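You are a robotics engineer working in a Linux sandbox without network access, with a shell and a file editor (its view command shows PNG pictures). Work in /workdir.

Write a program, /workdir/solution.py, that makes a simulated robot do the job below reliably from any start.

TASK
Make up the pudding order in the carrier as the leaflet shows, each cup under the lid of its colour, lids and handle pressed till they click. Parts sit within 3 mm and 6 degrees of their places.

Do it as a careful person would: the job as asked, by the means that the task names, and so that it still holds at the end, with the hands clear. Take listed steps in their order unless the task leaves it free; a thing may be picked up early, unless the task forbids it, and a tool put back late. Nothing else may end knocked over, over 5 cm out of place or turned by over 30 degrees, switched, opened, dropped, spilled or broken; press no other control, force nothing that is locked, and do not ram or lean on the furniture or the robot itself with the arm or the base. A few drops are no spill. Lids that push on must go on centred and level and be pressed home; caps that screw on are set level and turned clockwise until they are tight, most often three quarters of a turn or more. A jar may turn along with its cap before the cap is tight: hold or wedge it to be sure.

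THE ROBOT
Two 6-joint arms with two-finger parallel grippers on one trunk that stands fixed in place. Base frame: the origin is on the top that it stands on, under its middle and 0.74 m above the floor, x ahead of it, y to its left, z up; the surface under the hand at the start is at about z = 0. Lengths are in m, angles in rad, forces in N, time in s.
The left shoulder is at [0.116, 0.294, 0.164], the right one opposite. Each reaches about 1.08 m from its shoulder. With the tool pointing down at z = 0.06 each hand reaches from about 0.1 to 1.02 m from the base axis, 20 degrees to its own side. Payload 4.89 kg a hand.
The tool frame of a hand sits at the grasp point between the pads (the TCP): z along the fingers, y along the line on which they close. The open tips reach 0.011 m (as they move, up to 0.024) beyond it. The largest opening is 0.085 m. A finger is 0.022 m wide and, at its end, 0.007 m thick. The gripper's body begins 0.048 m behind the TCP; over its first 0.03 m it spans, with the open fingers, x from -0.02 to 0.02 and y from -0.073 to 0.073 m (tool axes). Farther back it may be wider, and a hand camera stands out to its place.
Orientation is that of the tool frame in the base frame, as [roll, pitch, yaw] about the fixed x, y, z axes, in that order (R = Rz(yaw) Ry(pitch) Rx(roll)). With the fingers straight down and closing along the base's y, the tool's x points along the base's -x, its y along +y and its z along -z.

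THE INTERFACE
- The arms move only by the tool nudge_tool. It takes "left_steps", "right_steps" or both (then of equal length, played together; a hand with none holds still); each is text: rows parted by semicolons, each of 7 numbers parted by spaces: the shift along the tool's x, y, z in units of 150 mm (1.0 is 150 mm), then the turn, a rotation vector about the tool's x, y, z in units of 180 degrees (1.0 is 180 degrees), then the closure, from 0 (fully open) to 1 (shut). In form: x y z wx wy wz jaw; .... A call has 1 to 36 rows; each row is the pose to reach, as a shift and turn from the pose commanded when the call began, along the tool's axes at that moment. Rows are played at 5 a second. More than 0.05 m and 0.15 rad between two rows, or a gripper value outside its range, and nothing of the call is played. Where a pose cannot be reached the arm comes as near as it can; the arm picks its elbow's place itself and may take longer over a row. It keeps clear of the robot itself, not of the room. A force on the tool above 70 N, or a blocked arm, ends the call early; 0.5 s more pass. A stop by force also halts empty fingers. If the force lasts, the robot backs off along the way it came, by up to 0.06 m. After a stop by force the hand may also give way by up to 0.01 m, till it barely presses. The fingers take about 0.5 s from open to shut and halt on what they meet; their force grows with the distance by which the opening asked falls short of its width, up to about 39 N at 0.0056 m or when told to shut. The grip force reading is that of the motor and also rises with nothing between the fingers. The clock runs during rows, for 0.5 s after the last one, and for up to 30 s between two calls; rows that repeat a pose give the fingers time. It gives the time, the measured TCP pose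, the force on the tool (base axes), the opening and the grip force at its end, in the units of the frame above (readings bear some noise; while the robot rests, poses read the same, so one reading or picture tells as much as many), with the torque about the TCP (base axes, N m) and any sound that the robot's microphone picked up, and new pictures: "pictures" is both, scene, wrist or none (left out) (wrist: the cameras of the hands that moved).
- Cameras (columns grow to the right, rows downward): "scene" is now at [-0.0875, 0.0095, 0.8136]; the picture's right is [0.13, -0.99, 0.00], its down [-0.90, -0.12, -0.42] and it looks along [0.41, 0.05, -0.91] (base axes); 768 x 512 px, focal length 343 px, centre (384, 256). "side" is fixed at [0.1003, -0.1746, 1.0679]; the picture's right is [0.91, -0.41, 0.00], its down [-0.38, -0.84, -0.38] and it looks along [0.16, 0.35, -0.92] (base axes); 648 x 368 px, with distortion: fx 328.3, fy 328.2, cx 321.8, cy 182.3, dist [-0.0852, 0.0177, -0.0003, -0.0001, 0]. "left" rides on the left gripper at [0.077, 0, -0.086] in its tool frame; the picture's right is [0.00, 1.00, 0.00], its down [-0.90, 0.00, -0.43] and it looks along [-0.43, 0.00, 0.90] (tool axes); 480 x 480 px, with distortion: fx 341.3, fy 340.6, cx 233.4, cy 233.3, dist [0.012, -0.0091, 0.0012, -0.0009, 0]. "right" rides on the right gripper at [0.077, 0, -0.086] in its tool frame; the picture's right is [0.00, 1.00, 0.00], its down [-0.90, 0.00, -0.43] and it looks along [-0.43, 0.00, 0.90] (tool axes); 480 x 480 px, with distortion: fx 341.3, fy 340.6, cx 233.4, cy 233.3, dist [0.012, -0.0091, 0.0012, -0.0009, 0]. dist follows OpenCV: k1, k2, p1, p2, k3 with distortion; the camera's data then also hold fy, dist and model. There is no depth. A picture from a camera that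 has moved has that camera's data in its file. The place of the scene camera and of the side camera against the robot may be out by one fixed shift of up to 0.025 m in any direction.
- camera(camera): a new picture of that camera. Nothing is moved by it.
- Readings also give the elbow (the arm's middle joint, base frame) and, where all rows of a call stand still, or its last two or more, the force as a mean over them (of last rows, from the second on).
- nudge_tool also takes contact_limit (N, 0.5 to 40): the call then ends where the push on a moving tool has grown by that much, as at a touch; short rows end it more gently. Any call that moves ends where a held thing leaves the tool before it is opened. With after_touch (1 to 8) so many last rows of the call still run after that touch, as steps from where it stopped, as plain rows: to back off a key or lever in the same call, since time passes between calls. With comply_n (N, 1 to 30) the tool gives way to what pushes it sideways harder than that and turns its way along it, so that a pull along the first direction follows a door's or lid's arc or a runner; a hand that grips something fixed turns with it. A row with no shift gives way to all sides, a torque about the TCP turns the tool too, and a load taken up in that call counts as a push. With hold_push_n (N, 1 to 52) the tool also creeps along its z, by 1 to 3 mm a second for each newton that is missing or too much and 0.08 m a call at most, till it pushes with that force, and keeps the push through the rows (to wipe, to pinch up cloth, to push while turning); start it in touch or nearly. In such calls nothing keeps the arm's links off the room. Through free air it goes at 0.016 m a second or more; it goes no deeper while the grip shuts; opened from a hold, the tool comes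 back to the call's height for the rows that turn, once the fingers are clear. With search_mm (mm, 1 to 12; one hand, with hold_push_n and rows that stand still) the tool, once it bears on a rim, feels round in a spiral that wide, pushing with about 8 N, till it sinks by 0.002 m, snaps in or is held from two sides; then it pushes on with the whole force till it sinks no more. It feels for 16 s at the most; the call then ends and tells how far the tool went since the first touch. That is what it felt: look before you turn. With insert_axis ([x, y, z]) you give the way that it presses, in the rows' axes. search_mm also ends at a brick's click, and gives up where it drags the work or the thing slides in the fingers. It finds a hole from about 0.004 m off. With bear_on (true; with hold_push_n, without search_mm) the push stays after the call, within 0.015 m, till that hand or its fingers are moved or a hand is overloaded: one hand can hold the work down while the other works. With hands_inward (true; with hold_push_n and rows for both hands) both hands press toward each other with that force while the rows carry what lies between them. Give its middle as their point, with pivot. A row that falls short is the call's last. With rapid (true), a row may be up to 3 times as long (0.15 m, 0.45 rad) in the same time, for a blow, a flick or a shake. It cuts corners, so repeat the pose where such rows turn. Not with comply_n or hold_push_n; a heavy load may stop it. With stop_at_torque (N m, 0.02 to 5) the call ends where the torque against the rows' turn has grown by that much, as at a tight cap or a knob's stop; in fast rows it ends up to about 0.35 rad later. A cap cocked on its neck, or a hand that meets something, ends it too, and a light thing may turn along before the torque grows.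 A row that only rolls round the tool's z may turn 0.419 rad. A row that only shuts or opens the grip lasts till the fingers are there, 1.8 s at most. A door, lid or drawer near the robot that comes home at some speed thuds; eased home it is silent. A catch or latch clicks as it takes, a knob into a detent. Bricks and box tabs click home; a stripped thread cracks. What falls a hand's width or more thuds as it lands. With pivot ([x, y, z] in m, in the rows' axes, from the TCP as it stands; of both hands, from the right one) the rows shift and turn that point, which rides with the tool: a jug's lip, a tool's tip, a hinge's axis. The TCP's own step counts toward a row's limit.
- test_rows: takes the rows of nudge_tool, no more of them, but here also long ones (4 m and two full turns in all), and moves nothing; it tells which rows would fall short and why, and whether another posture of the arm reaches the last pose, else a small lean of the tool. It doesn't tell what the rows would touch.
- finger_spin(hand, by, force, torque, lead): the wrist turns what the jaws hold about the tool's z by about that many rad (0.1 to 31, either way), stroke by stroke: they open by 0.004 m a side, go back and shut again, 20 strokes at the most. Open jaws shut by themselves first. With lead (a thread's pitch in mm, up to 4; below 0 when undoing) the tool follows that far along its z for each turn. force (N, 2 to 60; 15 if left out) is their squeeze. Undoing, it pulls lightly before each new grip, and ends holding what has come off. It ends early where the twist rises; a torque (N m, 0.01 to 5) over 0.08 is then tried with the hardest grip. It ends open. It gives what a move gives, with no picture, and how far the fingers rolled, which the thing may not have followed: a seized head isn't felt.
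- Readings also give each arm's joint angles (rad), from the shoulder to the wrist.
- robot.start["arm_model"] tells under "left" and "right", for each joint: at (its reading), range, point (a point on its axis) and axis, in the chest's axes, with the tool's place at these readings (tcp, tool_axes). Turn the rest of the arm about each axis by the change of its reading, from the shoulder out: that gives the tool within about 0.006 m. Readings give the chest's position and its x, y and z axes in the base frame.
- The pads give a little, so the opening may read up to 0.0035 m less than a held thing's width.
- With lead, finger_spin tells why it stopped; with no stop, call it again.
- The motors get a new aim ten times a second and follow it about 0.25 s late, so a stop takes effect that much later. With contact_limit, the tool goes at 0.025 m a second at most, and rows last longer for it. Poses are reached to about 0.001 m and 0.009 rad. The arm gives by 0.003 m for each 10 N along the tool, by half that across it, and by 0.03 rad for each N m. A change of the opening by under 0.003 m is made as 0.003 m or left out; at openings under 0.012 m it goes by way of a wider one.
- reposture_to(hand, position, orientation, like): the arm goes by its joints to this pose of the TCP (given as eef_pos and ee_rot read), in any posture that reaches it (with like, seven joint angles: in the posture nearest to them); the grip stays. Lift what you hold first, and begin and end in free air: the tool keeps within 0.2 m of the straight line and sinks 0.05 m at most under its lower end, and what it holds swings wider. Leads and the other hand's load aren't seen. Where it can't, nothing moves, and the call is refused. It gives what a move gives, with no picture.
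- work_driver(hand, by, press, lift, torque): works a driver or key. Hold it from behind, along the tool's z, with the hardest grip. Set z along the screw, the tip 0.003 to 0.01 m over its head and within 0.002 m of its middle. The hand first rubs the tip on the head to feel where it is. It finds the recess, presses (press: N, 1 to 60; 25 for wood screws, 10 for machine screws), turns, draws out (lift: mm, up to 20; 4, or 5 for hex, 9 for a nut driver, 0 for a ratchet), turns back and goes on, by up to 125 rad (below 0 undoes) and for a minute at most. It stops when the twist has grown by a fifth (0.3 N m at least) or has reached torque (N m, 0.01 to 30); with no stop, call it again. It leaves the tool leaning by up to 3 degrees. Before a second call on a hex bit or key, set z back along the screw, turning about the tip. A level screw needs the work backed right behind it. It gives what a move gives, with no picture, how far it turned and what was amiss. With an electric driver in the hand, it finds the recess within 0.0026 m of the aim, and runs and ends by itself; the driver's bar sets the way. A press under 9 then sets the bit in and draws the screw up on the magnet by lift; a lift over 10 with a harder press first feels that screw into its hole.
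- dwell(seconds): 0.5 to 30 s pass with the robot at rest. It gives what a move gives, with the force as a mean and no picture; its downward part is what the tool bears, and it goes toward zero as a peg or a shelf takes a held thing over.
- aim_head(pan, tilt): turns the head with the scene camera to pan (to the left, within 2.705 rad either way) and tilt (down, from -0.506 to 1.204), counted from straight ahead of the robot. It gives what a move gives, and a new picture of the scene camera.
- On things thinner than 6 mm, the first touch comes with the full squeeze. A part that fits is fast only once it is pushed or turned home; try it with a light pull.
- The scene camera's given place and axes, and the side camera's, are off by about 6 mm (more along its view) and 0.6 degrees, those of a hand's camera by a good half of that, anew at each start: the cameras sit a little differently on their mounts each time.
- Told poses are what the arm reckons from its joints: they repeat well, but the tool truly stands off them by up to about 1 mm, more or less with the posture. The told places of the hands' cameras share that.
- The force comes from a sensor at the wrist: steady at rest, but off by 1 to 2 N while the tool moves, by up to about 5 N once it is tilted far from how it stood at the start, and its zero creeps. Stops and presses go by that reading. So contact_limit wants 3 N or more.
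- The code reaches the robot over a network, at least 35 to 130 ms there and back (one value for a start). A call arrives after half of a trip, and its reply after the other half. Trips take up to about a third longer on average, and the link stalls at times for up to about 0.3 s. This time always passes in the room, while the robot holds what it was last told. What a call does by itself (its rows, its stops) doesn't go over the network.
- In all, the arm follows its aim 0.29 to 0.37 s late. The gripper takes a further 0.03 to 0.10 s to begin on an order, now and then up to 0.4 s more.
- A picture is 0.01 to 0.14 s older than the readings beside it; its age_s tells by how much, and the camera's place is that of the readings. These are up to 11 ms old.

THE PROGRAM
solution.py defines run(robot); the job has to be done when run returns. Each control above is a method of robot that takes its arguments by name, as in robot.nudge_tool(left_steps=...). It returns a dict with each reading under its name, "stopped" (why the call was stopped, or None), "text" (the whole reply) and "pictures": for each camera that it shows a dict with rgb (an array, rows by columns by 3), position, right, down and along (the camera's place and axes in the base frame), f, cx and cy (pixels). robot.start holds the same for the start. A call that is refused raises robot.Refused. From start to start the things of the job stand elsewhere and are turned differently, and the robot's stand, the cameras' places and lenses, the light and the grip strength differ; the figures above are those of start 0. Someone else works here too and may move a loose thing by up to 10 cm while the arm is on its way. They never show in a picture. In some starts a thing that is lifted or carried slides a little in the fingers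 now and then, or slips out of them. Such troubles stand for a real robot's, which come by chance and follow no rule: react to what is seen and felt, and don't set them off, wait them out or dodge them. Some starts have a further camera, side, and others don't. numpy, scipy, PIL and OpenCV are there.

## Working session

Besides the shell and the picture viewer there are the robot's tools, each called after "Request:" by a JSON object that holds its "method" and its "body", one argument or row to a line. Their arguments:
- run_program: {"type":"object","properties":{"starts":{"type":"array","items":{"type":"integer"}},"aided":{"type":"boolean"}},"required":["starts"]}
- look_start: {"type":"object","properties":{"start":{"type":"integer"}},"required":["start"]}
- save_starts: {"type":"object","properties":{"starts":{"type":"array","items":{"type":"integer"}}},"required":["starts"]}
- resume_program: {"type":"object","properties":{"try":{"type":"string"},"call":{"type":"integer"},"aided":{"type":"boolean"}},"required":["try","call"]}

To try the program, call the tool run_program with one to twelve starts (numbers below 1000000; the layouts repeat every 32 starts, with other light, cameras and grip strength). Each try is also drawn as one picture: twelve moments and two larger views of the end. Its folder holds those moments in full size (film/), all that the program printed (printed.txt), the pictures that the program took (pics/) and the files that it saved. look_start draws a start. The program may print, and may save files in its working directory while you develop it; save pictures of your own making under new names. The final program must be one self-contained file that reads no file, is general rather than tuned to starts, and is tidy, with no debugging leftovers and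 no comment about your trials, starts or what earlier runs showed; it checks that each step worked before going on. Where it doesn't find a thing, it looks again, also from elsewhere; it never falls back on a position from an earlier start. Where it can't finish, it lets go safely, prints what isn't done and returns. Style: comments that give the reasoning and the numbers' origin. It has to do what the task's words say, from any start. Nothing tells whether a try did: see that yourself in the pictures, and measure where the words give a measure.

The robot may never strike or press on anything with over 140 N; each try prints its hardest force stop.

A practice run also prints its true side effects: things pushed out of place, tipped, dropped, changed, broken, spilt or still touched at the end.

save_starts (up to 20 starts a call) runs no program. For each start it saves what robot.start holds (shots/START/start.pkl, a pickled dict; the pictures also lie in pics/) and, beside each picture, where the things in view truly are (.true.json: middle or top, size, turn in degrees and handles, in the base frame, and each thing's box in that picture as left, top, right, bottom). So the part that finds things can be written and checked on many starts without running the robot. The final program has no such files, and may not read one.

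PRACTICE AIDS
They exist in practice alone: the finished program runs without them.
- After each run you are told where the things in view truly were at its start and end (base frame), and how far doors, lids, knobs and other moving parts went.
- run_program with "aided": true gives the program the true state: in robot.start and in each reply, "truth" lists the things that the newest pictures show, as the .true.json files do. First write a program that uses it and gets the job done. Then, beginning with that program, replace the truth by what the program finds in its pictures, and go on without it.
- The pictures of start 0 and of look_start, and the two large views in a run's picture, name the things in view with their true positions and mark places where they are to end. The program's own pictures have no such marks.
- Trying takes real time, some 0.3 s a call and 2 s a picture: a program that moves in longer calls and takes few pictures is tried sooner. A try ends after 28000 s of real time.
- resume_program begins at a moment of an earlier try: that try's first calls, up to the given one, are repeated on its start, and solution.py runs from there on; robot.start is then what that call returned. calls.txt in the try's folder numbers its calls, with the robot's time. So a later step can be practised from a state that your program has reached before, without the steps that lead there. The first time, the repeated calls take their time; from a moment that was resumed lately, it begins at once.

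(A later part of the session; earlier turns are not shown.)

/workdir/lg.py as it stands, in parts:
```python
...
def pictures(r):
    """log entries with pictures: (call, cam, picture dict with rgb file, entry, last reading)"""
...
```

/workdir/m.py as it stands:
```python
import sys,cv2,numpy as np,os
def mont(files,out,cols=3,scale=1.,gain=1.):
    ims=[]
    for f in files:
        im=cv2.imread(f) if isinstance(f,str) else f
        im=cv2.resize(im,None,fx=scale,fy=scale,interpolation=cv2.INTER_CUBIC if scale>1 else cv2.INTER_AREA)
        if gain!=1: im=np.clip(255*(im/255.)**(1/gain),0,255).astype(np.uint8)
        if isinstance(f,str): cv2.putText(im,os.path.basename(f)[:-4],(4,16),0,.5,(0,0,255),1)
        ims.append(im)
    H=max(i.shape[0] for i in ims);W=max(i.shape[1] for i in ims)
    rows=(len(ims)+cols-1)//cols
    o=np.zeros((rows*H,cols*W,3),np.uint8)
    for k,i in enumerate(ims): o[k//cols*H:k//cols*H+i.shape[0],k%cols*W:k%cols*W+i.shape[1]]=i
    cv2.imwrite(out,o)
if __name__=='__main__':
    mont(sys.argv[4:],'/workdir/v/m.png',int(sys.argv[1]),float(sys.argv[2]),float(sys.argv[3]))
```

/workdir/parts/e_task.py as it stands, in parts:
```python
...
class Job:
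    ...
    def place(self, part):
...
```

```bash
cd /workdir && cat parts/d_motion.py
```

```text
# ----------------------------------------------------------------------------
# Moving the arms
# ----------------------------------------------------------------------------

class Setback(Exception):
    """A step did not go as planned; it may be tried again."""


# Gaps kept in planning. test_rows shows that the controller refuses to come within 28 mm of
# the big links and 22 mm of the head's pole, and within 0.1 rad of a joint's end.
LINK_GAP, POLE_GAP, POST_GAP, JOINT_GAP = 0.031, 0.026, 0.007, 0.13
TRAVEL_GAP = 0.012           # from things and from the other hand while travelling
CLOSE_GAP = 0.002            # from them on the last, slow stretch
LINK_BULK = 0.02             # the links' ends reach this much beyond their capsules
ROOT_RADIUS = 0.09           # the root of the upper arm hangs low enough to brush the spoon pack
ROW_SHIFT, ROW_TURN = 0.03, 0.12     # per row, well under the limits of 0.05 m and 0.15 rad


def tool_state(pose):
    """A tool pose as x, y, z, yaw and its tilt from the vertical (a rotation vector's x and y)."""
    upright = pose @ turn("y", -PI)
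    tilt = unit(np.cross([0, 0, 1], upright[:3, 2])) * slant(upright)
    yaw = heading(from_vector([0, 0, 0, *-tilt]) @ upright)
    return np.array([*pose[:3, 3], yaw, *(turn("z", -yaw)[:2, :3] @ tilt)])


def state_pose(states):
    x, y, z, yaw = states[:, :4].T
    tilt = shift(0 * x)
    tilt[:, :3, :3] = Rotation.from_rotvec(np.pad(states[:, 4:], ((0, 0), (0, 1)))).as_matrix()
    return shift(x, y, z) @ turn("z", yaw) @ tilt @ turn("y", PI)


def sweep(corners):
    """Tool poses, one to a row, through the given states. The arm lags, so it eases into
    each corner in order not to cut it."""
    states = []
    for first, last in zip(corners, corners[1:]):
        count = int(max(norm((last - first)[:3]) / ROW_SHIFT, norm((last - first)[3:]) / ROW_TURN)) + 3
        middle = np.arange(count) + 0.5
        progress = np.cumsum(np.minimum(1, np.minimum(middle, count - middle) / 2))
        states.extend(first + np.outer(progress / progress[-1], last - first))
    return state_pose(np.array(states))


class Arm:
    def __init__(self, rig, hand):
        self.rig, self.hand = rig, hand
        self.kinematics = Kinematics(rig.reply, hand)
        self.aim = self.pose         # the pose last commanded; rows count from it
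        self.opening = min(self.width, FULL_OPENING)
        self.load = self.firm_grip = None

    def reading(self, name):
        return self.rig.reply[f"{self.hand}_{name}"]

    @property
    def pose(self):
        pose = shift(*self.reading("eef_pos"))
        pose[:3, :3] = Rotation.from_euler("xyz", self.reading("ee_rot")).as_matrix()
        return pose

    @property
    def joints(self):
        return np.delete(self.reading("joint angles"), 2)        # the third of seven is a dummy

    @property
    def width(self):
        return min(self.reading("gripper_width"), FULL_OPENING)

    @property
    def holding(self):
        """Whether something keeps the jaws from the opening asked."""
        return self.width > self.opening + 0.0015

    @property
    def force(self):
        return np.array(self.rig.reply.get(f"{self.hand}_mean force", self.reading("force")))

    @property
    def other(self):
        return next(arm for arm in self.rig.arms if arm is not self)

    @property
    def as_obstacle(self):
        return self.pose, self.width

    def stance(self, swing, out, height, lean=0.0):
        """The tool pose with the arm swung toward the middle by swing and reaching out so far."""
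        side = self.kinematics.side
        return (shift(*self.kinematics.shoulder[:2]) @ turn("z", side * swing)
                @ shift(out, side * WRIST_SIDE, height) @ downward(0, lean))

    # -- Planning --

    def clearance(self, poses, opening, gap, other=None, ignore=None, load=None):
        """By how much (m) each tool pose keeps all its gaps; negative where it does not.

        other is the other arm's (pose, opening), or None to leave that arm out.
        load is (kind, grip) of a carried thing; ignore is a thing that may be touched.
        """
        joints, slack = self.kinematics.solve(poses)
        links = self.kinematics.links(joints)
        shape = hand_balls(opening)
        if load:
            carried = CARRIED[load[0]]
            shape = np.vstack([shape, np.hstack([apply(load[1], carried[:, :3]), carried[:, 3:]])])
        centres, radii = [apply(poses, shape[:, :3])], [shape[:, 3]]
        for (start, end, radius), count in zip(links[:2:-1], (3, 4, 4, 9, 3, 8)):
            centres.append(np.moveaxis(np.linspace(start, end, count), 0, -2))
            radii.append(np.full(count, radius))
        centres, radii = np.concatenate(centres, -2), np.concatenate(radii)
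        hand, with_wrist, everything = slice(len(shape)), slice(len(shape) + 11), slice(None)

        def from_capsule(capsule, part):
            start, end, radius = capsule
            distance = segment_distance(centres[:, part], start[..., None, :], end[..., None, :])
            return (distance - radii[part]).min(-1) - radius

        gaps = [0.1 * (slack - JOINT_GAP), from_capsule(links[5], hand) - LINK_GAP]
        gaps += [from_capsule(link, with_wrist) - LINK_GAP for link in links[:4]]
        gaps += [from_capsule(capsule, with_wrist) - POST_GAP for capsule in HEAD_POST]
        gaps += [from_capsule(HEAD_POST[2], slice(with_wrist.stop, None)) - POLE_GAP]
        if other:
            their_joints, _ = self.other.kinematics.solve(other[0])
            gaps += [from_capsule(link, everything) - LINK_GAP
                     for link in self.other.kinematics.links(their_joints)]
            theirs = hand_balls(other[1])
            near = (norm(centres - other[0][:3, 3]) < 0.25).any(-1)
            apart = np.full(len(poses), np.inf)
            kept = radii + np.where(np.arange(len(radii)) < hand.stop, gap, LINK_GAP)
            apart[near] = (norm(centres[near][:, :, None] - apply(other[0], theirs[:, :3]))
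                           - kept[:, None] - theirs[:, 3]).min((1, 2))
            gaps.append(apart)

        # Against the room the upper arm counts by its root alone; the rest of it is high up.
        centres, radii = centres[:, :-7], radii[:-7] + gap
        radii[hand.stop:] += LINK_BULK
        radii[-1] = ROOT_RADIUS
        for thing in self.rig.world.known():
            if thing is not ignore and thing is not self.load:
                spare = 0.008 if thing.kind == "leaflet" else 0        # it is measured less well
                gaps.append((thing.distance(centres) - radii).min(-1) - spare)
        # The table, the wall behind the leaflet, and what stands on the benches to either side,
        # none of it taller than the leaflet.
        x, y, z = np.moveaxis(centres, -1, 0)
        benches = np.maximum(np.minimum(0.7 - np.abs(y), np.maximum(0.5 - x, 0.6 - np.abs(y))), z - 0.3)
        gaps.append((np.minimum.reduce([z + 0.001, 0.76 - x, benches]) - radii).min(-1))
        return np.minimum.reduce(gaps)

    def route(self, start, goal, opening, other, load=None, ignore=None, tries=120):
        """Tool poses that lead clear from start to goal, or None: straight if that will do,
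        else up and over, round the arm's base, or by corners spread over the space above."""
        def room(poses):
            return self.clearance(poses, opening, TRAVEL_GAP, other, ignore, load)

        ends = np.array([start, goal])
        at_start, at_goal = room(ends)
        if at_goal < -0.006:
            return None
        needed = min(0, at_start, at_goal) - 0.002
        # The wrist cannot turn through its end stop, so its angles at both ends give the way round.
        first, last = tool_state(start), tool_state(goal)
        joints, _ = self.kinematics.solve(ends)
        change = self.kinematics.side * (np.diff(joints[:, 0]) - np.diff(joints[:, 5]))[0]
        last[3] = first[3] + change + wrap(last[3] - first[3] - change)

        base = self.kinematics.shoulder[:2] @ (1, 1j)

        def on_arc(shares):
            """States on the way that swings round the arm's base."""
            corners = first + np.outer(shares, last - first)
            near, far = (state[:2] @ (1, 1j) - base for state in (first, last))
            arc = base + near * (far / near) ** np.asarray(shares)
            corners[:, 0], corners[:, 1] = arc.real, arc.imag
            return corners

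        def ways():
            yield np.empty((0, 6))
            for shares, rise in itertools.product(((0, 1), (0, 0.33, 0.67, 1)), (0.03, 0.07, 0.13)):
                corners = on_arc(shares)
                corners[:, 2] = np.maximum(corners[:, 2], corners[:, 2].min() + rise)
                yield corners
            chance = np.random.default_rng(0)
            for attempt in range(tries):
                count = 1 + attempt % 3
                spread = min(1, 0.25 + attempt / 40)
                yield on_arc(np.sort(chance.uniform(0, 1, count))) + spread * chance.uniform(
                    (-0.2, -0.2, 0, -0.6, 0, 0), (0.2, 0.2, 0.2, 0.6, 0, 0), (count, 6))

        for corners in ways():
            if len(corners) and room(state_pose(corners)).min() < needed:
                continue
            poses = sweep([first, *corners, last])
            joints, _ = self.kinematics.solve(np.concatenate([[start], poses]))
            if (np.abs(np.diff(joints, axis=0)).max() < 0.5 and room(poses[2::4]).min() > needed
                    and room(poses).min() > needed):
                return poses
        return None

    # -- Acting --

    def play(self, poses, pressing=False, **options):
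        """Runs through the tool poses; returns whether the call was stopped on the way.

        Rows count from the pose last commanded, which is never told. Unless the tool presses on
        something, the measured pose stands for it, so that no error can build up.
        """
        poses = np.array(poses)
        while len(poses):
            rows = to_vector(inverse(self.aim) @ poses[:36])
            # A rotation vector wraps at half a turn, so a call ends before that.
            far = np.flatnonzero(norm(rows[:, 3:]) > 2.8)
            rows = rows[:far[0]] if len(far) else rows
            closure = np.clip(1 - self.opening / FULL_OPENING, 0, 1)
            text = ";".join(" ".join(f"{value:.5f}" for value in (*row[:3] / 0.15, *row[3:] / PI, closure))
                            for row in rows)
            reply = self.rig.call("nudge_tool", **{f"{self.hand}_steps": text}, **options)
            fell_short = any("out of reach" in key for key in reply)
            on_course = pressing and not fell_short and not reply["stopped"]
            self.aim, poses = poses[len(rows) - 1] if on_course else self.pose, poses[len(rows):]
            if self.load:
                self.load.pose = self.pose @ self.load.grip
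                if not self.holding or "left the tool" in (reply["stopped"] or ""):
                    part, self.load = self.load, None
                    part.lose()
                    raise Setback(f"the {part.name} slipped out of the {self.hand} hand")
            if fell_short:
                raise Setback(f"the {self.hand} arm fell short of a pose")
            if reply["stopped"]:
                return True
        return False

    def follow(self, poses):
        if self.play([*poses, poses[-1]]):
            raise Setback(f"the {self.hand} arm was stopped: {self.rig.reply['stopped']}")

    def straight(self, goal):
        """A short, exact move through free air."""
        first, last = tool_state(self.aim), tool_state(goal)
        last[3] = first[3] + wrap(last[3] - first[3])
        self.follow(sweep([first, last]))
        if norm(self.pose[:3, 3] - goal[:3, 3]) > 0.0006:
            self.follow([goal])

    def travel(self, goal):
        load = (self.load.kind, self.load.grip) if self.load else None
        poses = self.route(self.aim, goal, max(self.width, self.opening), self.other.as_obstacle, load)
        if poses is None:
            raise Setback(f"the {self.hand} arm has no clear way")
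        self.follow(poses)

    def feel_to(self, goal, limit):
        """Creeps straight to the goal; returns whether a push of limit newtons ended it sooner."""
        step = to_vector(inverse(self.aim) @ goal)
        count = int(max(norm(step[:3]) / 0.0025, norm(step[3:]) / 0.03)) + 1
        poses = [self.aim @ from_vector(step * (row + 1) / count) for row in range(count)]
        return self.play(poses, contact_limit=limit)

    def hold(self, part, grip):
        self.load, self.firm_grip = part, grip
        part.grip, part.pose = grip, self.pose @ grip

    def release(self):
        self.load.grip, self.load = None, None

    def jaws(self, opening):
        self.opening = np.clip(opening, 0, FULL_OPENING)
        self.play([self.aim] * 3)


class Rig:
    """The robot with its latest reply, its two arms and what it has heard."""

    def __init__(self, robot, world):
        self.robot, self.world = robot, world
        self.reply = robot.start
        self.heard = []
        self.arms = [Arm(self, hand) for hand in HANDS]

    def call(self, name, **arguments):
        try:
            reply = getattr(self.robot, name)(**arguments)
        except self.robot.Refused as refusal:
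            raise Setback(f"{name} was refused: {refusal}") from refusal
        if "left_eef_pos" in reply:
            self.reply = reply
        if reply.get("heard"):
            self.heard.append(str(reply["heard"]))
        return reply
```

```bash
cd /workdir && sed -n 1,300p parts/e_task.py
```

```text
# ----------------------------------------------------------------------------
# Grasps
# ----------------------------------------------------------------------------

# pose: the tool in the thing's frame; width: what the jaws meet; cost: how much it is disliked.
Grasp = namedtuple("Grasp", "pose width cost")


def grasp(height, width, depth, lean=0.0, yaw=0.0, slope=None):
    """The pads meet the thing at this height on its axis, depth from their ends. slope is the
    tool's lean against the table; on a low thing it takes the pads' lower corner to clear that."""
    slope = lean if slope is None else slope
    corner = np.clip(0.04 * slope, -0.007, 0.007) if depth < 0.008 else 0
    pose = shift(0, 0, height) @ downward(yaw, lean) @ shift(corner, 0, depth - tip_reach(width))
    return Grasp(pose, width, 3 * abs(slope))


def both_ways(*sizes):
    return [0.0] + [sign * size for size in sizes for sign in (1, -1)]


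def from_the_side(heights, width, yaws):
    """Grasps across a lying thing, the best height first."""
    return [found._replace(cost=found.cost / 3 + 20 * abs(height - heights[0]) - 100 * depth)
            for height, yaw, side, slope, depth in itertools.product(
                heights, yaws, (1, -1), both_ways(0.3, 0.6), (0.0075, 0.005))
            for found in [grasp(height, width, depth, side * PI / 2 + slope, yaw, slope)]]


SPOON_FACES, SPOON_EDGES = 0.0135, 0.0176        # the widths of the stack of spoons

# From above, as the parts are put into the carrier: a cup by its rim, a lid by its raised
# middle, the spoons by their heads, the handle by its bar. The tool leans where it has to.
SEATING_GRASPS = {
    "cup": [grasp(0.058, 0.061, 0.018, lean) for lean in both_ways(0.2, 0.4, 0.6, 0.8, 0.95)],
    "lid": [grasp(0.0125, 0.0525, 0.0045, lean) for lean in both_ways(0.15, 0.3, 0.45, 0.6)],
    "spoons": [grasp(0.079, width, 0.009, lean, yaw) for lean in both_ways(0.2, 0.4, 0.6, 0.8)
               for yaw, width in ((0, SPOON_FACES), (PI / 2, SPOON_EDGES))],
    "handle": [grasp(0.112, 0.016, 0.014), grasp(0.112, 0.016, 0.006)._replace(cost=0.5)],
}
# For a part that lies on its side or upside down, and is to be handed over the right way up.
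TURNING_GRASPS = {
    "cup": [grasp(0.018, 0.051, 0.012, PI + slope, slope=slope) for slope in both_ways(0.3)],
    "lid": [grasp(0.003, 0.068, 0.006, PI + slope, slope=slope) for slope in both_ways(0.3)],
    "spoons": from_the_side((0.03, 0.015), 0.019, (0, PI / 2)),
    "handle": from_the_side((0.058, 0.047, 0.069, 0.08), 0.014, (PI / 2,)),
}
# The jaws close this far under the width; 5.6 mm gives the full 39 N. The thin cup gets less.
SQUEEZE = {"cup": 0.004, "lid": 0.007, "spoons": 0.006, "handle": 0.012}
ENTRY, RELEASE = 0.017, 0.012    # how much wider than the thing the jaws open, to take and to leave it
CARRY_HEIGHT = 0.09              # clear of the lids in the carrier
NEAR = 0.032                     # from here the tips, or a carried part, are about to enter
CLICK_FORCE = 50                 # push fits need 45 N at most
GENTLE_FORCE = 12                # enough to slide down a chamfer
ATTEMPTS = 8


def raised(poses, height):
    return shift(0, 0, height) @ poses


def backed(poses, height):
    """Tool poses drawn back along their fingers until they are so much higher, or, if they
    are far from vertical, by twice that."""
    return poses @ shift(0, 0, height / np.minimum(poses[..., 2, 2], -0.5))


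def entry(width):
    return min(width + ENTRY, FULL_OPENING)


def carry_lift(pose):
    """How far a part is lifted from this pose to travel."""
    return max(CARRY_HEIGHT - pose[2, 3], 0.06)


# ----------------------------------------------------------------------------
# Planning who does what, and how
# ----------------------------------------------------------------------------

class Planner:
    def __init__(self, rig, world):
        self.rig, self.world = rig, world

    def rests(self, arm):
        """High poses for an idle arm. Swung inward, its shoulder frees the table beside its base.
        Swung outward, it sweeps over the table, which has to wait till the tall spoons are found."""
        stances = ((-0.8, 0.42, 0.42), (-1.45, 0.42, 0.42), (-0.3, 0.36, 0.5), (0.0, 0.3, 0.58),
                   (0.35, 0.26, 0.68), (0.7, 0.22, 0.7), (1.1, 0.16, 0.72))
        return [arm.stance(*stance) for stance in stances[3 if self.world.spoons.pose is None else 0:]]

    def make_room(self, arm, stops, opening, part=None):
        """Moves the other arm, if need be, to a rest that lets arm visit the stops, each a
        (hover pose, working pose, load on the way there). Returns whether there is one."""
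        idle = arm.other
        poses = np.array([pose for stop in stops for pose in stop[:2]])
        stay = [idle.aim] if idle.aim[2, 3] > 0.35 or idle.load else []
        rests = [rest for rest in stay + ([] if idle.load else self.rests(idle))
                 if arm.clearance(poses, opening, CLOSE_GAP, (rest, idle.width), part).min() > -0.001]
        for tries, rest in itertools.product((0, 40), rests):
            starts = [arm.aim] + [stop[0] for stop in stops]
            if any(arm.route(start, hover, opening, (rest, idle.width), load, part if load else None, tries) is None
                   for start, (hover, _, load) in zip(starts, stops)):
                continue
            if rest is idle.aim:
                return True
            if idle.route(idle.aim, rest, idle.width, arm.as_obstacle, tries=tries) is not None:
                idle.travel(rest)
                return True
        return False

    def go(self, arm, goal):
        """Takes an empty hand to a pose in free air if it can; returns whether it did."""
        if not self.make_room(arm, [(goal, goal, None)], max(arm.width, arm.opening)):
            return False
        arm.travel(goal)
        return True

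    @staticmethod
    def rate(arm, part, poses, hovers, width, opening, other=None):
        """How good working poses are, each reached from its hover pose; -inf if not at all."""
        room = np.minimum.reduce([
            arm.clearance(stop, jaws, gap, other, part) for stop, jaws, gap in (
                (poses, width, CLOSE_GAP), (poses, opening, CLOSE_GAP),
                ((2 * poses + hovers) / 3, opening, CLOSE_GAP), (hovers, opening, TRAVEL_GAP))])
        roll = arm.kinematics.solve(poses)[0][:, 5]
        far = np.maximum(norm(poses[:, :2, 3] - arm.kinematics.shoulder[:2]) - 0.55, 0)
        rating = np.minimum(room, 0.02) / 0.02 - 0.08 * np.abs(roll) - far - 3 * np.abs(poses[:, 2, 1])
        return np.where(room > 0, rating, -np.inf)

    def takings(self, part, grasps):
        """The ways to take a part where it is, as (rating, arm, grasp), best first."""
        options = []
        for arm, choice in itertools.product(self.rig.arms, grasps):
            held = part.spins @ choice.pose
            held = held[(part.pose @ held)[:, 2, 2] < -0.55]
            if len(held):
                poses = part.pose @ held
                rating = self.rate(arm, part, poses, backed(poses, carry_lift(part.pose)),
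                                   choice.width, entry(choice.width)) - choice.cost
                options += [(rating[i], arm, choice._replace(pose=held[i]))
                            for i in np.argsort(-rating)[:7:3] if rating[i] > -np.inf]
        return sorted(options, key=lambda option: -option[0])

    def seating(self, arm, part, choice):
        """The best way to seat a part held like this: its rating, the part's turn about its own
        axis, and the stop for make_room."""
        seat = self.world.seat_of(part)
        poses = seat @ part.spins @ choice.pose
        hovers = raised(poses, carry_lift(seat))
        rating = self.rate(arm, part, poses, hovers, choice.width, choice.width + RELEASE)
        # With the camera over the carrier's middle, most of the carrier shows beside the load.
        rating += 0.6 * poses[:, :2, 0] @ unit(self.world.carrier.pose[:2, 3] - seat[:2, 3])
        best = rating.argmax()
        return rating[best], part.spins[best], (hovers[best], poses[best], (part.kind, inverse(choice.pose)))

    def parking(self, arm, part, choice, rests):
        """Stops that put a part held like this down on a free spot, the best first."""
        places = grid(np.arange(0.16, 0.5, 0.04), np.arange(-0.4, 0.41, 0.04), [0.0])
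        spots = shift(*places.T)
        free = np.minimum.reduce([thing.distance(places) for thing in self.world.known() if thing is not part]
                                 + [norm(places[:, :2] - each.kinematics.shoulder[:2]) - 0.2 for each in self.rig.arms])
        liking = np.where(free > 0.045, 5 * np.minimum(free, 0.1) - norm(places - part.place), -np.inf)
        best = [index for index in np.argsort(-liking)[:24:2] if liking[index] > -np.inf]
        stops = []
        for rest in rests if best else []:
            centred = shift(*-apply(rest, part.middle[None])[0, :2]) @ rest
            poses = (spots[best][:, None] @ turn("z", np.arange(12) * PI / 6) @ centred @ choice.pose).reshape(-1, 4, 4)
            hovers = raised(poses, CARRY_HEIGHT)
            rating = self.rate(arm, part, poses, hovers, choice.width, choice.width + RELEASE) + np.repeat(liking[best], 12)
            stops += [(hovers[i], poses[i], (part.kind, inverse(choice.pose)))
                      for i in np.argsort(-rating)[:9:3] if rating[i] > -np.inf]
        return stops

    @staticmethod
    def taking_stop(part, choice):
        pose = part.pose @ choice.pose
        return backed(pose, carry_lift(part.pose)), pose, None

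    def direct(self, part):
        """One arm takes the part and seats it. Clears the way and returns (arm, grasp), or None."""
        options = []
        for rating, arm, choice in self.takings(part, SEATING_GRASPS[part.kind])[:40]:
            seat_rating, _, stop = self.seating(arm, part, choice)
            if seat_rating > -np.inf:
                options.append((rating + seat_rating, arm, choice, stop))
        for _, arm, choice, stop in sorted(options, key=lambda option: -option[0]):
            if self.make_room(arm, [self.taking_stop(part, choice), stop], entry(choice.width), part):
                return arm, choice
        return None

    def relay(self, part):
        """One arm only moves the part to a better spot. Clears the way and returns (arm, grasp), or None."""
        for _, arm, choice in self.takings(part, SEATING_GRASPS[part.kind] + TURNING_GRASPS[part.kind])[:20]:
            for stop in self.parking(arm, part, choice, RESTS[part.kind])[:2]:
                if self.make_room(arm, [self.taking_stop(part, choice), stop], entry(choice.width), part):
                    return arm, choice
        return None

    def receiving(self, taker, part, pose, giving):
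        """The taker's best grasp on a part that the giver holds at this pose, or None."""
        options = []
        for choice in SEATING_GRASPS[part.kind]:
            if choice.cost <= 0.5:
                held = part.spins @ choice.pose
                rating = self.rate(taker, part, pose @ held, pose @ held @ shift(0, 0, -0.07),
                                   choice.width, entry(choice.width), giving)
                rating += 3 * np.abs((pose @ held)[:, 2, 1]) - choice.cost       # in the air, any roll will do
                options.append((rating.max(), choice._replace(pose=held[rating.argmax()])))
        rating, choice = max(options, key=lambda option: option[0])
        return choice if rating > -np.inf else None

    def hand_over(self, part):
        """One hand takes the part as it lies and turns it in the air, so that the other can take
        its top. Clears the way and returns (giver, grasp, giver's pose at the meeting), or None."""
        x, y, z, yaw = grid((0.2, 0.28, 0.36), np.arange(-0.25, 0.26, 0.1), (0.11, 0.16, 0.22),
                            np.arange(12) * PI / 6).T
        # Low down, over the bare table, a fall would do the least harm.
        below = np.stack([x, y, 0 * x], -1)
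        bare = np.minimum.reduce([thing.distance(below) for thing in self.world.known() if thing is not part])
        liking = 6 * np.minimum(bare, 0.12) - 6 * z
        for _, giver, choice in self.takings(part, TURNING_GRASPS[part.kind])[:30]:
            taker = giver.other
            if self.seating(taker, part, SEATING_GRASPS[part.kind][0])[0] == -np.inf:
                continue
            # A round part is held on edge between two level hands; a long one is held upright.
            turned = downward(0, PI / 2) @ inverse(choice.pose) if part.round else np.eye(4)
            meetings = shift(x, y, z) @ turn("z", yaw) @ turned
            givings = meetings @ choice.pose
            room = np.minimum(*(giver.clearance(poses, choice.width + RELEASE, TRAVEL_GAP, ignore=part)
                                for poses in (givings, givings @ shift(0, 0, -0.06))))
            # The root of the taker's upper arm has to swing past the part.
            room = np.minimum(room, norm(below[:, :2] - taker.kinematics.shoulder[:2]) - 0.28)
            rating = np.where(room > 0, 40 * np.minimum(room, 0.02) + liking, -np.inf)
            for index in np.argsort(-rating)[:min(60, np.sum(room > 0))]:
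                giving = givings[index]
                if self.receiving(taker, part, meetings[index], (giving, choice.width + RELEASE)) is None:
                    continue
                stops = [self.taking_stop(part, choice), (giving, giving, (part.kind, inverse(choice.pose)))]
                if self.make_room(giver, stops, entry(choice.width), part):
                    return giver, choice, giving
        return None


# ----------------------------------------------------------------------------
# The job
# ----------------------------------------------------------------------------

class Job:
    def __init__(self, robot):
        self.world = World()
        self.rig = Rig(robot, self.world)
        self.eyes = Eyes(self.rig, self.world)
        self.plan = Planner(self.rig, self.world)

    # -- Looking --

    def survey(self, rounds):
        """Pictures of the whole table, from more and more sides while some thing has not been seen."""
        views = []
        for done, swing in enumerate((0.3, 0.7, 1.0, -0.1, -0.7), 1):
            for arm in self.rig.arms:
                arm.opening = FULL_OPENING
                for out, height, sideways, lean in ((0.36, 0.45, 0.5, 0.4), (0.36, 0.45, -0.5, 0.4), (0.38, 0.42, 0.0, 0.7)):
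                    pose = arm.stance(swing, out, height) @ turn("x", sideways * arm.kinematics.side) @ turn("y", lean)
                    if self.plan.go(arm, pose):
                        views.append(self.eyes.snap(arm))
            self.eyes.search(views)
            unseen = {thing for thing in self.world.things if thing.pose is None and thing.last_place is None}
            if done >= rounds and (not unseen or done > 2 and unseen == {self.world.holder}):
                break
        return views

    def look_round(self, point, count, arms):
        """Close pictures of a point, from sides that differ as much as the arms allow."""
        yaw, lean = grid(np.arange(12) * PI / 6, (0.15, 0.6)).T
        poses = shift(*point) @ downward(yaw, lean) @ shift(*-(CAMERA_PLACE + 0.3 * CLEAR_SIGHT))
        sights = np.linspace(point, apply(poses, CAMERA_PLACE[None])[:, 0], 10)[1:-2]
        options = []
        for arm in arms:
            arm.opening = FULL_OPENING
            joints, _ = arm.kinematics.solve(poses)
            in_the_way = arm.kinematics.links(joints)[:6] + arm.other.kinematics.links(arm.other.joints)[:2] + HEAD_POST
            free = np.minimum.reduce([segment_distance(sights, start, end).min(0) - radius
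                                      for start, end, radius in in_the_way])
            usable = np.flatnonzero((arm.clearance(poses, FULL_OPENING, TRAVEL_GAP) > 0) & (free > 0))
            liking = 10 * np.minimum(free, 0.05) - 0.1 * np.abs(joints[:, 5]) - norm(point - arm.kinematics.shoulder)
            options += [(liking[index], arm, poses[index]) for index in usable]
        views, used = [], []
        while options and len(views) < count:
            unlike = [min([np.linalg.norm(pose[:3, :3] - old[:3, :3]) for old in used], default=0) for *_, pose in options]
            _, arm, pose = options.pop(np.argmax(np.add(unlike, [option[0] for option in options])))
            if self.plan.go(arm, pose):
                views.append(self.eyes.snap(arm))
                used.append(pose)
        return views

    def get_bearings(self):
```

```bash
cd /workdir && sed -n 300,600p parts/e_task.py; cat devfoot.py aided.sh
```

```text
    def get_bearings(self):
        """Finds everything, and learns how the cameras sit by looking at the carrier from all round."""
        for rounds in (1, 2, 3):
            views = self.survey(rounds)
            if self.world.carrier.pose is not None:
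                for arm in self.rig.arms:
                    views += self.look_round(self.world.carrier.place, 4, [arm])
                if self.eyes.calibrate(views):
                    self.take_stock(views)
                    return
            for thing in self.world.things:
                thing.pose = None
        raise Setback("the carrier was not found")

    def take_stock(self, views):
        """Checks every thing against these pictures, and goes looking for those that are lost:
        wherever their colour shows, nearest to their last place first."""
        self.eyes.review(views)
        for thing in self.world.things:
            if thing.pose is None and not thing.seated:
                spots = list(self.eyes.seeds(thing, views))
                if thing.last_place is not None:
                    spots.sort(key=lambda spot: norm((spot - thing.last_place)[:2]))
                    spots.insert(1, np.append(thing.last_place[:2], 0.03))
                for spot in spots:
                    self.eyes.examine(thing, self.look_round(spot, 3, self.rig.arms), spot)
                    if thing.pose is not None:
                        break

    # -- Taking and leaving --

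    def take(self, arm, part, choice, away, other=None):
        """Grips a part. away(pose, distance) is the way back from the gripping pose."""
        arm.opening = entry(choice.width)
        planned = part.place
        hover = away(part.pose @ choice.pose, 0.07 if other else carry_lift(part.pose))
        arm.travel(hover)
        try:
            for _ in range(2):
                self.eyes.watch(arm, part)
                if part.pose is None or norm(part.place - planned) > 0.02:
                    raise Setback(f"the {part.name} is not where it was")
                pose = part.pose @ choice.pose
                if arm.clearance(pose[None], arm.opening, 0, other, part)[0] < 0:
                    raise Setback(f"there is no room for the fingers at the {part.name}")
                arm.straight(away(pose, NEAR))
            if arm.feel_to(pose, 4):
                raise Setback(f"the fingers met something on the way to the {part.name}")
            arm.jaws(choice.width - SQUEEZE[part.kind])
            if part.kind == "spoons" and choice.width < 0.018:
                # The stack looks much the same from all sides; the jaws tell which they have met.
                if abs(arm.width - choice.width) > (SPOON_EDGES - SPOON_FACES) / 2:
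                    choice = Grasp(turn("z", PI / 2) @ choice.pose, SPOON_FACES + SPOON_EDGES - choice.width, 0)
                    arm.jaws(choice.width - SQUEEZE[part.kind])
            if not arm.holding or abs(arm.width - choice.width) > 0.004:
                arm.jaws(entry(max(arm.width, choice.width)))
                raise Setback(f"the {part.name} was not gripped properly")
        except Setback:
            arm.straight(hover)
            raise
        return choice

    def lift(self, arm, part, choice):
        height = carry_lift(part.pose)
        choice = self.take(arm, part, choice, backed)
        arm.hold(part, inverse(choice.pose))
        arm.straight(backed(arm.aim, height))
        self.eyes.watch(arm)

    def let_go(self, arm):
        width = arm.width
        arm.release()
        arm.jaws(width + RELEASE)

    def park(self, arm):
        """Puts what the hand holds down on a free spot of the table."""
        part = arm.load
        self.eyes.watch(arm)
        choice = Grasp(inverse(part.grip), arm.width, 0)
        for stop in self.plan.parking(arm, part, choice, RESTS[part.kind]):
            if self.plan.make_room(arm, [stop], arm.width, part):
                hover, pose, _ = stop
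                arm.travel(hover)
                try:
                    arm.feel_to(raised(pose, -0.003), 3)
                    self.let_go(arm)
                finally:
                    arm.straight(hover)
                part.lose()
                self.eyes.examine(part, self.look_round(part.last_place, 3, self.rig.arms), part.last_place)
                return
        raise Setback(f"there is no spot to put the {part.name} down")

    def pass_across(self, giver, part, giving):
        """Hands a held part to the other hand."""
        taker = giver.other
        giver.travel(giving)
        other = (giver.pose, giver.width + RELEASE)
        choice = self.plan.receiving(taker, part, part.pose, other)
        if choice is None:
            raise Setback(f"the {part.name} cannot be handed over as it is held")
        choice = self.take(taker, part, choice, lambda pose, distance: pose @ shift(0, 0, -distance), other)
        self.let_go(giver)
        taker.hold(part, inverse(choice.pose))
        giver.straight(giver.aim @ shift(0, 0, -0.06))
        self.eyes.watch(giver, part)

    def pick(self, part):
        """Gets a part into a hand that can seat it, and returns that arm."""
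        for _ in range(2):
            if plan := self.plan.direct(part):
                self.lift(plan[0], part, plan[1])
                return plan[0]
            if slant(part.pose) > 0.8 and (plan := self.plan.hand_over(part)):
                self.lift(plan[0], part, plan[1])
                self.pass_across(plan[0], part, plan[2])
                return plan[0].other
            if not (plan := self.plan.relay(part)):
                break
            self.lift(plan[0], part, plan[1])
            self.park(plan[0])
            if part.pose is None:
                break
        raise Setback(f"no way was found to take the {part.name} to its place")

    # -- Seating --

    def bring(self, arm, part, aside):
        """Carries a held part to just over its seat; returns the tool poses for hovering and seated."""
        carrier = self.world.carrier
        for _ in range(3):
            rating, spin, stop = self.plan.seating(arm, part, Grasp(inverse(part.grip), arm.width, 0))
            if rating == -np.inf or not self.plan.make_room(arm, [stop], arm.width, part):
                raise Setback(f"the {part.name} cannot be seated as it is held")
            hover, planned, _ = stop
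            arm.travel(hover)
            for _ in range(2):
                self.eyes.watch(arm, carrier)
                if carrier.pose is None:
                    arm.straight(hover)
                    raise Setback("the carrier is not where it was")
                pose = self.world.seat_of(part) @ spin @ inverse(part.grip) @ shift(*aside)
                change = to_vector(inverse(planned) @ pose)
                if norm(change[:3]) > 0.015 or norm(change[3:]) > 0.12:
                    arm.straight(hover)
                    break
                arm.straight(raised(pose, 0.014 if part.kind == "lid" else NEAR + 0.004))
            else:
                return hover, pose
        raise Setback(f"the {part.name} could not be lined up with its place")

    def push(self, arm, home, limit):
        """Lowers the tool by feel toward the pose home, until it clicks or bears limit newtons.
        Short of home it pushes only gently. Returns how far above home it ended."""
        free = arm.force[2]
        self.rig.heard.clear()
        for _ in range(40):
            above, bearing = arm.pose[2, 3] - home[2, 3], arm.force[2] - free
            if self.clicked() or above < -0.008 or bearing > (limit if above < 0.005 else GENTLE_FORCE):
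                break
            if bearing < 2 and above > 0.005:
                arm.feel_to(raised(home, 0.001), 4)
            # The arm gives 3 mm to 10 N, so each step adds 6 N at most.
            arm.play([raised(arm.aim, -0.002)] * 3, pressing=True)
        arm.play([raised(arm.aim, arm.pose[2, 3] - arm.aim[2, 3])] * 2)
        return above

    def clicked(self):
        return any("snap" in sound or "click" in sound for sound in self.rig.heard)

    def press(self, arm, part):
        """Presses a part home with the shut fingertips, which cannot slide as a grip can."""
        hover, top = arm.aim, self.world.seat_of(part) @ shift(*2 * part.middle)
        home = shift(*top[:3, 3]) @ downward(tool_state(hover)[3]) @ shift(0, 0, -tip_reach(0))
        try:
            arm.jaws(0)
            arm.straight(raised(home, 0.012))
            self.push(arm, home, CLICK_FORCE)
        finally:
            arm.straight(hover)
            arm.jaws(FULL_OPENING)

    def seat(self, arm, part):
        clicks = part.kind in ("lid", "handle")
        # What stands on the rim of its place is tried again, then a little to each side.
        for aside in np.array([(0, 0), (0, 0), (1, 0), (-1, 0), (0, 1), (0, -1)]) * 0.0025:
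            hover, pose = self.bring(arm, part, aside)
            try:
                above = self.push(arm, pose, CLICK_FORCE if clicks else 3)
                if self.clicked() or above < 0.004:
                    self.let_go(arm)
                    part.pose = self.world.seat_of(part)
                    break
            finally:
                arm.straight(raised(arm.aim, hover[2, 3] - arm.aim[2, 3]))
        else:
            raise Setback(f"the {part.name} does not go in")
        if clicks and not self.clicked():
            self.press(arm, part)
        part.seated = True
        view = self.eyes.watch(arm, self.world.carrier)
        if clicks and self.clicked():
            return
        # One picture only shows gross faults; the last inspection is the exact one.
        error = None if clicks or part.pose is None else self.eyes.misfit(part, [view])
        if error is None or norm(error[:3]) > 0.008 or norm(error[3:]) > 0.2:
            part.lose()
            raise Setback(f"the {part.name} does not sit in its place")
        if part.kind == "cup":
            # It has 1.5 mm of play in its well, and its lid has to meet it where it stands.
            for each in (part, self.world.lids[part.colour]):
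                each.seat = each.seat @ shift(*np.clip(error[:2], -0.0015, 0.0015))

    # -- The whole order --

    def stand_clear(self):
        """Puts down what the hands hold and raises both arms to a rest."""
        for arm in self.rig.arms:
            if arm.load:
                self.park(arm)
        for arm in sorted(self.rig.arms, key=lambda arm: arm.aim[2, 3]):
            any(self.plan.go(arm, rest) for rest in self.plan.rests(arm))

    def place(self, part):
        for attempt in range(ATTEMPTS):
            try:
                if attempt:
                    self.stand_clear()
                    self.take_stock(self.survey((attempt + 1) // 2))
                for thing in (self.world.carrier, part):
                    if thing.pose is None:
                        raise Setback(f"the {thing.name} was not found")
                self.seat(self.pick(part), part)
                return
            except Setback as setback:
                print(f"Trying again: {setback}.")
        raise Setback(f"the {part.name} could not be put in its place")

    def inspect(self):
        """Looks at the order from three sides; what is out of its place counts as lost."""
        carrier = self.world.carrier
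        views = self.look_round(carrier.place + (0, 0, 0.04), 3, self.rig.arms)
        self.eyes.track(carrier, views)
        for part in self.world.parts if carrier.pose is not None else []:
            error = self.eyes.misfit(part, views)
            if error is None or norm(error[:3]) > 0.004 or norm(error[3:]) > 0.14:
                part.lose()

    def do(self):
        """The leaflet's steps in their order: the four cups, the lids, the spoons, the handle."""
        self.get_bearings()
        for _ in range(2):
            for part in self.world.parts:
                if not part.seated:
                    self.place(part)
            self.inspect()
            if all(part.seated for part in self.world.parts):
                break
        self.stand_clear()

    def give_up(self):
        """Sets down whatever is still held, straight below if there is no better spot."""
        with contextlib.suppress(Setback):
            self.stand_clear()
        for arm in self.rig.arms:
            with contextlib.suppress(Setback):
                if arm.load:
                    above = arm.aim
                    arm.feel_to(raised(above, -above[2, 3]), 3)
                    self.let_go(arm)
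                    arm.straight(above)


def run(robot):
    job = Job(robot)
    try:
        job.do()
    except Setback as setback:
        print(f"Stopping: {setback}.")
        job.give_up()
    left = [part.name for part in job.world.parts if not part.seated]
    print(f"Not done: {', '.join(left)}." if left else "The order is made up.")

import pickle as _pk, traceback as _tb
np.set_printoptions(precision=4,suppress=True,linewidth=200)
class _Proxy:
    def __init__(s,robot): s.r=robot;s.start=robot.start;s.Refused=robot.Refused;s.log=[];s.job=None;s.n=0;s.rec('start',{},robot.start)
    def rec(s,name,kw,r):
        e={k:v for k,v in r.items() if k not in('pictures','text')}
        e['call']=(s.n,name,{k:v for k,v in kw.items() if not k.endswith('_steps')})
        e['pictures']={c:{**p,'rgb':None} for c,p in r.get('pictures',{}).items()}
        if e['pictures'] and s.job: e['belief']={t.name:(t.pose,t.grip,t.seated) for t in s.job.world.things}; e['loads']={a.hand:a.load and a.load.name for a in s.job.rig.arms}
        s.log.append(e)
        if (r.get('heard') and r['heard']!='snap') or (r.get('stopped') and 'as was asked' not in r['stopped']) or any('out of reach' in k for k in r): print('   [call',s.n,'t',r.get('time'),'heard',r.get('heard'),'|',r.get('stopped'),[v for k,v in r.items() if 'out of reach' in k],']')
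    def __getattr__(s,name):
        f=getattr(s.r,name)
        def g(**kw):
            r=f(**kw); s.n+=1; s.rec(name,kw,r); return r
        return g
_init=Job.__init__
def _init2(self,robot):
    _init(self,robot); robot.job=self
Job.__init__=_init2
_run=run
def run(robot):
    p=_Proxy(robot)
    try: _run(p)
    except Exception: print(_tb.format_exc())
    finally: _pk.dump(p.log,open('log.pkl','wb')); _out.close()

_out=open('notes.txt','w');_print=print
def print(*a):
    _print(*a,file=_out)
    if any(w in str(a) for w in('SETBACK','Traceback','NOT','Not done')): _print(*a)
cd /workdir; cat parts/a_geo.py parts/b_things.py parts/d_motion.py stub.py stub_eyes.py parts/e_task.py devfoot.py > solution.py; python3 -c "import solution"
```

```bash
cd /workdir && ls runs | tail -15; ls runs/011_start32 | head -20; cat runs/011_start32/printed.txt | head -60; cat t9.py t9.sh t9s.py off.py stub.py
```

```text
010_start4
010_start5
010_start9
011_start32
011_start33
011_start37
011_start38
011_start39
011_start40
011_start45
011_start47
011_start52
011_start54
011_start60
011_start62
calls.txt
film
film.png
log.pkl
notes.txt
pics
printed.txt
solution.py
# replay of whole aided runs: calibration, tracking and in-hand errors against the truth
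from off import *
def err(th,t):
    d=(th.place-t['centre'])*1000
    dy=0 if th.round else np.degrees(wrap(heading(th.pose)-np.radians(t['yaw']),PI/2 if th.kind=='spoons' else PI))
    return np.r_[d,np.degrees(slant(th.pose))-t['tilt'],dy]
def prepare(run):
    R=Replay(run);n=next(i for i,p in enumerate(R.P) if p[2]['position'][2]<.25)
    R.n=n;V=[R.view(i) for i in range(n)];R.V=V;tr={}
    for i in range(n): tr.update(R.truth(i))
    R.eyes.search(V[:8]);R.ok=R.eyes.calibrate(V);R.tr=tr
    return R
if __name__=='__main__':
  out=[]
  for run in sys.argv[2:]:
    t0=time.time();R=prepare(run);E=R.eyes;W=R.world
    print(run,R.n,R.ok,round(time.time()-t0),*[to_vector(c.mount)*1000 for c in E.cameras.values()])
    for th in W.known():
        if th.name in R.tr:
            a,c=E.fit([E.body(th)],R.V,FINE);out.append((run,-1,'survey',th.name,err(th,R.tr[th.name]),a@c/(c.sum()+10)))
    R.V=None;prev=None
    for i in range(R.n,len(R.P)):
        v=R.view(i);e=R.P[i][3];arm=R.arm(i);tr=R.truth(i)
        for nm,(p,g,s) in e['belief'].items():
            th=R.by[nm]
            if nm!='leaflet' and nm!='holder': th.pose,th.grip,th.seated=p,g,s
        ld=e['loads'][arm.hand];arm.load=ld and R.by[ld]
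        if ld and ld in tr:
            arm.firm_grip=arm.load.grip
            a=E.follow_grip(arm,[v]);x=err(arm.load,tr[ld])
            if tr[ld]['tilt']<1: x[:2]=(arm.load.pose[:2,3]-tr[ld]['centre'][:2])*1000
            x[:3]=x[:3]@arm.pose[:3,:3];out.append((run,i,'held',ld,x,a))
        tcp=arm.pose[:3,3];o=arm.other;old=e['loads'][o.hand]
        if old and old in tr and norm(tcp-o.pose[:3,3])<.2:
            o.load=R.by[old];o.firm_grip=shift(.012)@o.load.grip;vs=[v]+([pv] if pv.camera is not v.camera and norm(pv.told[:3,3]-o.pose[:3,3])<.12 else [])
            a=E.follow_grip(o,vs);out.append((run,i,'joint%d'%len(vs),old,err(o.load,tr[old]),a));continue
        pv=v
        if W.carrier.distance(tcp[None]*[1,1,0])[0]<.01 and 'carrier' in tr and arm.pose[2,2]<-.5:
            W.carrier.pose=shift(.001,-.001)@W.carrier.pose;W.follow_carrier();p0=W.carrier.pose
            a=E.track(W.carrier,[v])
            if W.carrier.pose is None: W.carrier.pose=p0;W.follow_carrier()
            out.append((run,i,'carr'+(' '+ld.split()[-1] if ld else ''),'carrier',err(W.carrier,tr['carrier']),a))
            if not ld:
                th=[t for t in W.parts if t.seated][-1]
                if th.name in tr:
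                    x=E.misfit(th,[v]);a=1;d=th.place+th.pose[:3,:3]@x[:3]-tr[th.name]['centre'];out.append((run,i,'seated',th.name,np.r_[d*1000,np.degrees(norm(x[3:5])),np.degrees(x[5])],a))
        elif not ld:
            c=[t for t in W.parts if t.pose is not None and not t.seated and t.grip is None and norm(t.place-tcp)<.15 and t.name in tr]
            if c:
                th=min(c,key=lambda t:norm(arm.pose[:3,:2].T@(t.place-tcp)));th.pose=p0=shift(.002,-.002)@th.pose
                a=E.track(th,[v])
                if th.pose is None: th.pose=p0
                x=err(th,tr[th.name]);x[:3]=x[:3]@arm.pose[:3,:3];out.append((run,i,'table',th.name,x,a))
  pickle.dump(out,open(sys.argv[1],'wb'))
export OMP_NUM_THREADS=1; python3 t9.py v/a.pkl $(ls runs | grep 011_ | head -6) > v/a.txt 2>&1 & python3 t9.py v/b.pkl $(ls runs | grep 011_ | tail -6) > v/b.txt 2>&1; wait
import pickle,numpy as np,sys
np.set_printoptions(precision=1,suppress=True,linewidth=200,floatmode='fixed')
o=pickle.load(open('v/a.pkl','rb'))+pickle.load(open('v/b.pkl','rb'));G={}
for r in o: G.setdefault((r[2],r[3].split()[-1]),[]).append(r)
for k in sorted(G):
    x=np.array([r[4] for r in G[k]]);a=np.array([r[5] for r in G[k]]);w=G[k][np.argmax(np.linalg.norm(x[:,:3],axis=1))];l=G[k][a.argmin()]
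    print(*k,len(a),'med',np.median(x,0),'p90',np.percentile(abs(x),90,axis=0),'agr',*np.percentile(a,(0,10,50)).round(2),f'low {l[0][9:]}:{l[1]} worst {w[0][9:]}:{w[1]}',w[4][:3])
# offline harness: builds Views from the logs of runs
import glob,os,pickle,json,sys,time
import numpy as np
for f in ('a_geo','b_things','c_see','c_track','d_motion'):
    if os.path.exists(f'parts/{f}.py'): exec(compile(open(f'parts/{f}.py').read(),f,'exec'))
exec(open('stub.py').read())
from lg import pictures,load
from m import mont
np.set_printoptions(precision=2,suppress=True,linewidth=200)
class Rb:
    def __init__(s,start): s.start=start
class Replay:
    def __init__(s,run):
        s.run=run;s.P=[p for p in pictures(run) if p[1] in HANDS and p[0]>0];s.L=load(run)
        s.world=World();s.rig=Rig(Rb(s.L[0]),s.world);s.by={t.name:t for t in s.world.things}
        s.eyes=Eyes(s.rig,s.world) if 'Eyes' in globals() else None
        s.cams=s.eyes.cameras if s.eyes else {h:Camera() for h in HANDS}
    def arm(s,i): return s.rig.arms[HANDS.index(s.P[i][1])]
    def view(s,i):
        n,c,p,e,last=s.P[i];s.rig.reply=last
        v=View(s.cams[c],s.arm(i),dict(p,rgb=cv2.imread(p['file'])[:,:,::-1]));v.file=p['file'];v.i=i;return v
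    def truth(s,i): return {NAMES[t['name']]:t for t in s.P[i][3].get('truth',[]) if t['name'] in NAMES}
def draw(v,things,known=(),scale=2,crop=None,gain=1.3):
    im=cv2.imread(v.file);im=np.uint8(255*(im/255.)**(1/gain));im=cv2.resize(im,None,fx=scale,fy=scale,interpolation=cv2.INTER_CUBIC)
    for t in things:
        p,n,k=v.outline(t.kind,t.pose,400 if t.kind=="carrier" else 120)
        if not len(p): continue
        ok=v.unhidden(p,v.cover([o for o in known if o is not t]))
        for u,o in zip((v.project(p)+.5)*scale-.5,ok):
            if abs(u).max()<5000: cv2.circle(im,tuple(np.int32(u*16)),12,(0,0,255) if o else (255,100,0),-1,cv2.LINE_AA,4)
    if crop is not None:
        c=np.clip(v.project(crop[0][None])[0],crop[1],480-crop[1]);a=np.int32((c-crop[1])*scale);im=im[a[1]:a[1]+2*crop[1]*scale,a[0]:a[0]+2*crop[1]*scale].copy()
    cv2.putText(im,os.path.basename(v.file)[:-4],(4,16),0,.5,(0,255,255),1)
    return im

NAMES={'cup carrier':'carrier','mango pudding cup':'yellow cup','matcha pudding cup':'green cup','berry pudding cup':'pink cup','cocoa pudding cup':'brown cup','spoon pack':'spoons','carrier handle':'handle','order leaflet':'leaflet','handle holder':'holder',**{c+' pudding lid':c+' lid' for c in ('yellow','green','pink','brown')}}
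def true_pose(t):
    T=shift(*t['centre'])@turn('z',np.radians(t['yaw']))
    if t['name']=='carrier handle' and t['tilt']>60: T=T@turn('x',np.radians(t['tilt']))
    return T@shift(0,0,-t['size'][2]/2)
```

```bash
cd /workdir && sed -i "s/('SETBACK','Traceback','NOT','Not done')/('Trying','Stopping','made up','Traceback','NOT','Not done')/" devfoot.py && sed -i "s/    _print(\*a,file=_out)/    _print(*a,file=_out,flush=True)/" devfoot.py
cat > parts/0_doc.py <<'E'
"""Makes up the pudding order: four cups, their lids, the spoon pack and the handle go into the carrier.

The cameras of the hands find every thing by its colour and measure it by laying its outline on
the edges in the pictures. Each part is looked at again just before it is gripped and just
before it goes in, is lowered by feel, and counts as done only when it has clicked or is seen
in its place. After any setback the hands clear away, the table is surveyed anew and the step is
tried again. Lengths are in m, angles in rad, forces in N.
"""
E
cat > dev.sh <<'E'
cd /workdir; cat parts/0_doc.py parts/a_geo.py parts/b_things.py parts/c_see.py parts/c_track.py parts/d_motion.py parts/e_task.py devfoot.py > solution.py; python3 -c "import solution"
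E
sh dev.sh; cat lg.py
```

```text
import pickle,sys,numpy as np
exec(open('parts/a_geo.py').read());exec(open('parts/b_things.py').read());exec(open('parts/d_motion.py').read());exec(open('stub.py').read())
np.set_printoptions(precision=3,suppress=True,linewidth=220)
def load(r): return pickle.load(open(f'runs/{r}/log.pkl','rb'))
def pose(e,h):
    T=shift(*e[h+'_eef_pos']);T[:3,:3]=Rotation.from_euler('xyz',e[h+'_ee_rot']).as_matrix();return T
if __name__=='__main__':
    L=load(sys.argv[1])
    for e in L[int(sys.argv[2]):int(sys.argv[3])+1]:
        if 'left_eef_pos' in e:
            print(e['call'][0],e['call'][1][:6],'t%.0f'%e['time'],*[f"{h[0]} {tool_state(pose(e,h))} w{e[h+'_gripper_width']*1000:.0f}"+(f" q{np.delete(e[h+'_joint angles'],2)}" if len(sys.argv)>4 and sys.argv[4]==h[0] else '') for h in HANDS],(e.get('stopped') or '')[:0])
def pictures(r):
    """log entries with pictures: (call, cam, picture dict with rgb file, entry, last reading)"""
    import glob,os
    L=load(r);files=sorted(glob.glob(f'runs/{r}/pics/*.png'),key=lambda f:int(os.path.basename(f).split('_')[0]));out=[];last=None
    for e in L:
        if 'left_eef_pos' in e: last=e
        for c,p in e['pictures'].items():
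            f=next(f for f in files if f.endswith('_'+c+'.png'));files.remove(f)
            out.append((e['call'][0],c,dict(p,file=f),e,last))
    return out
```

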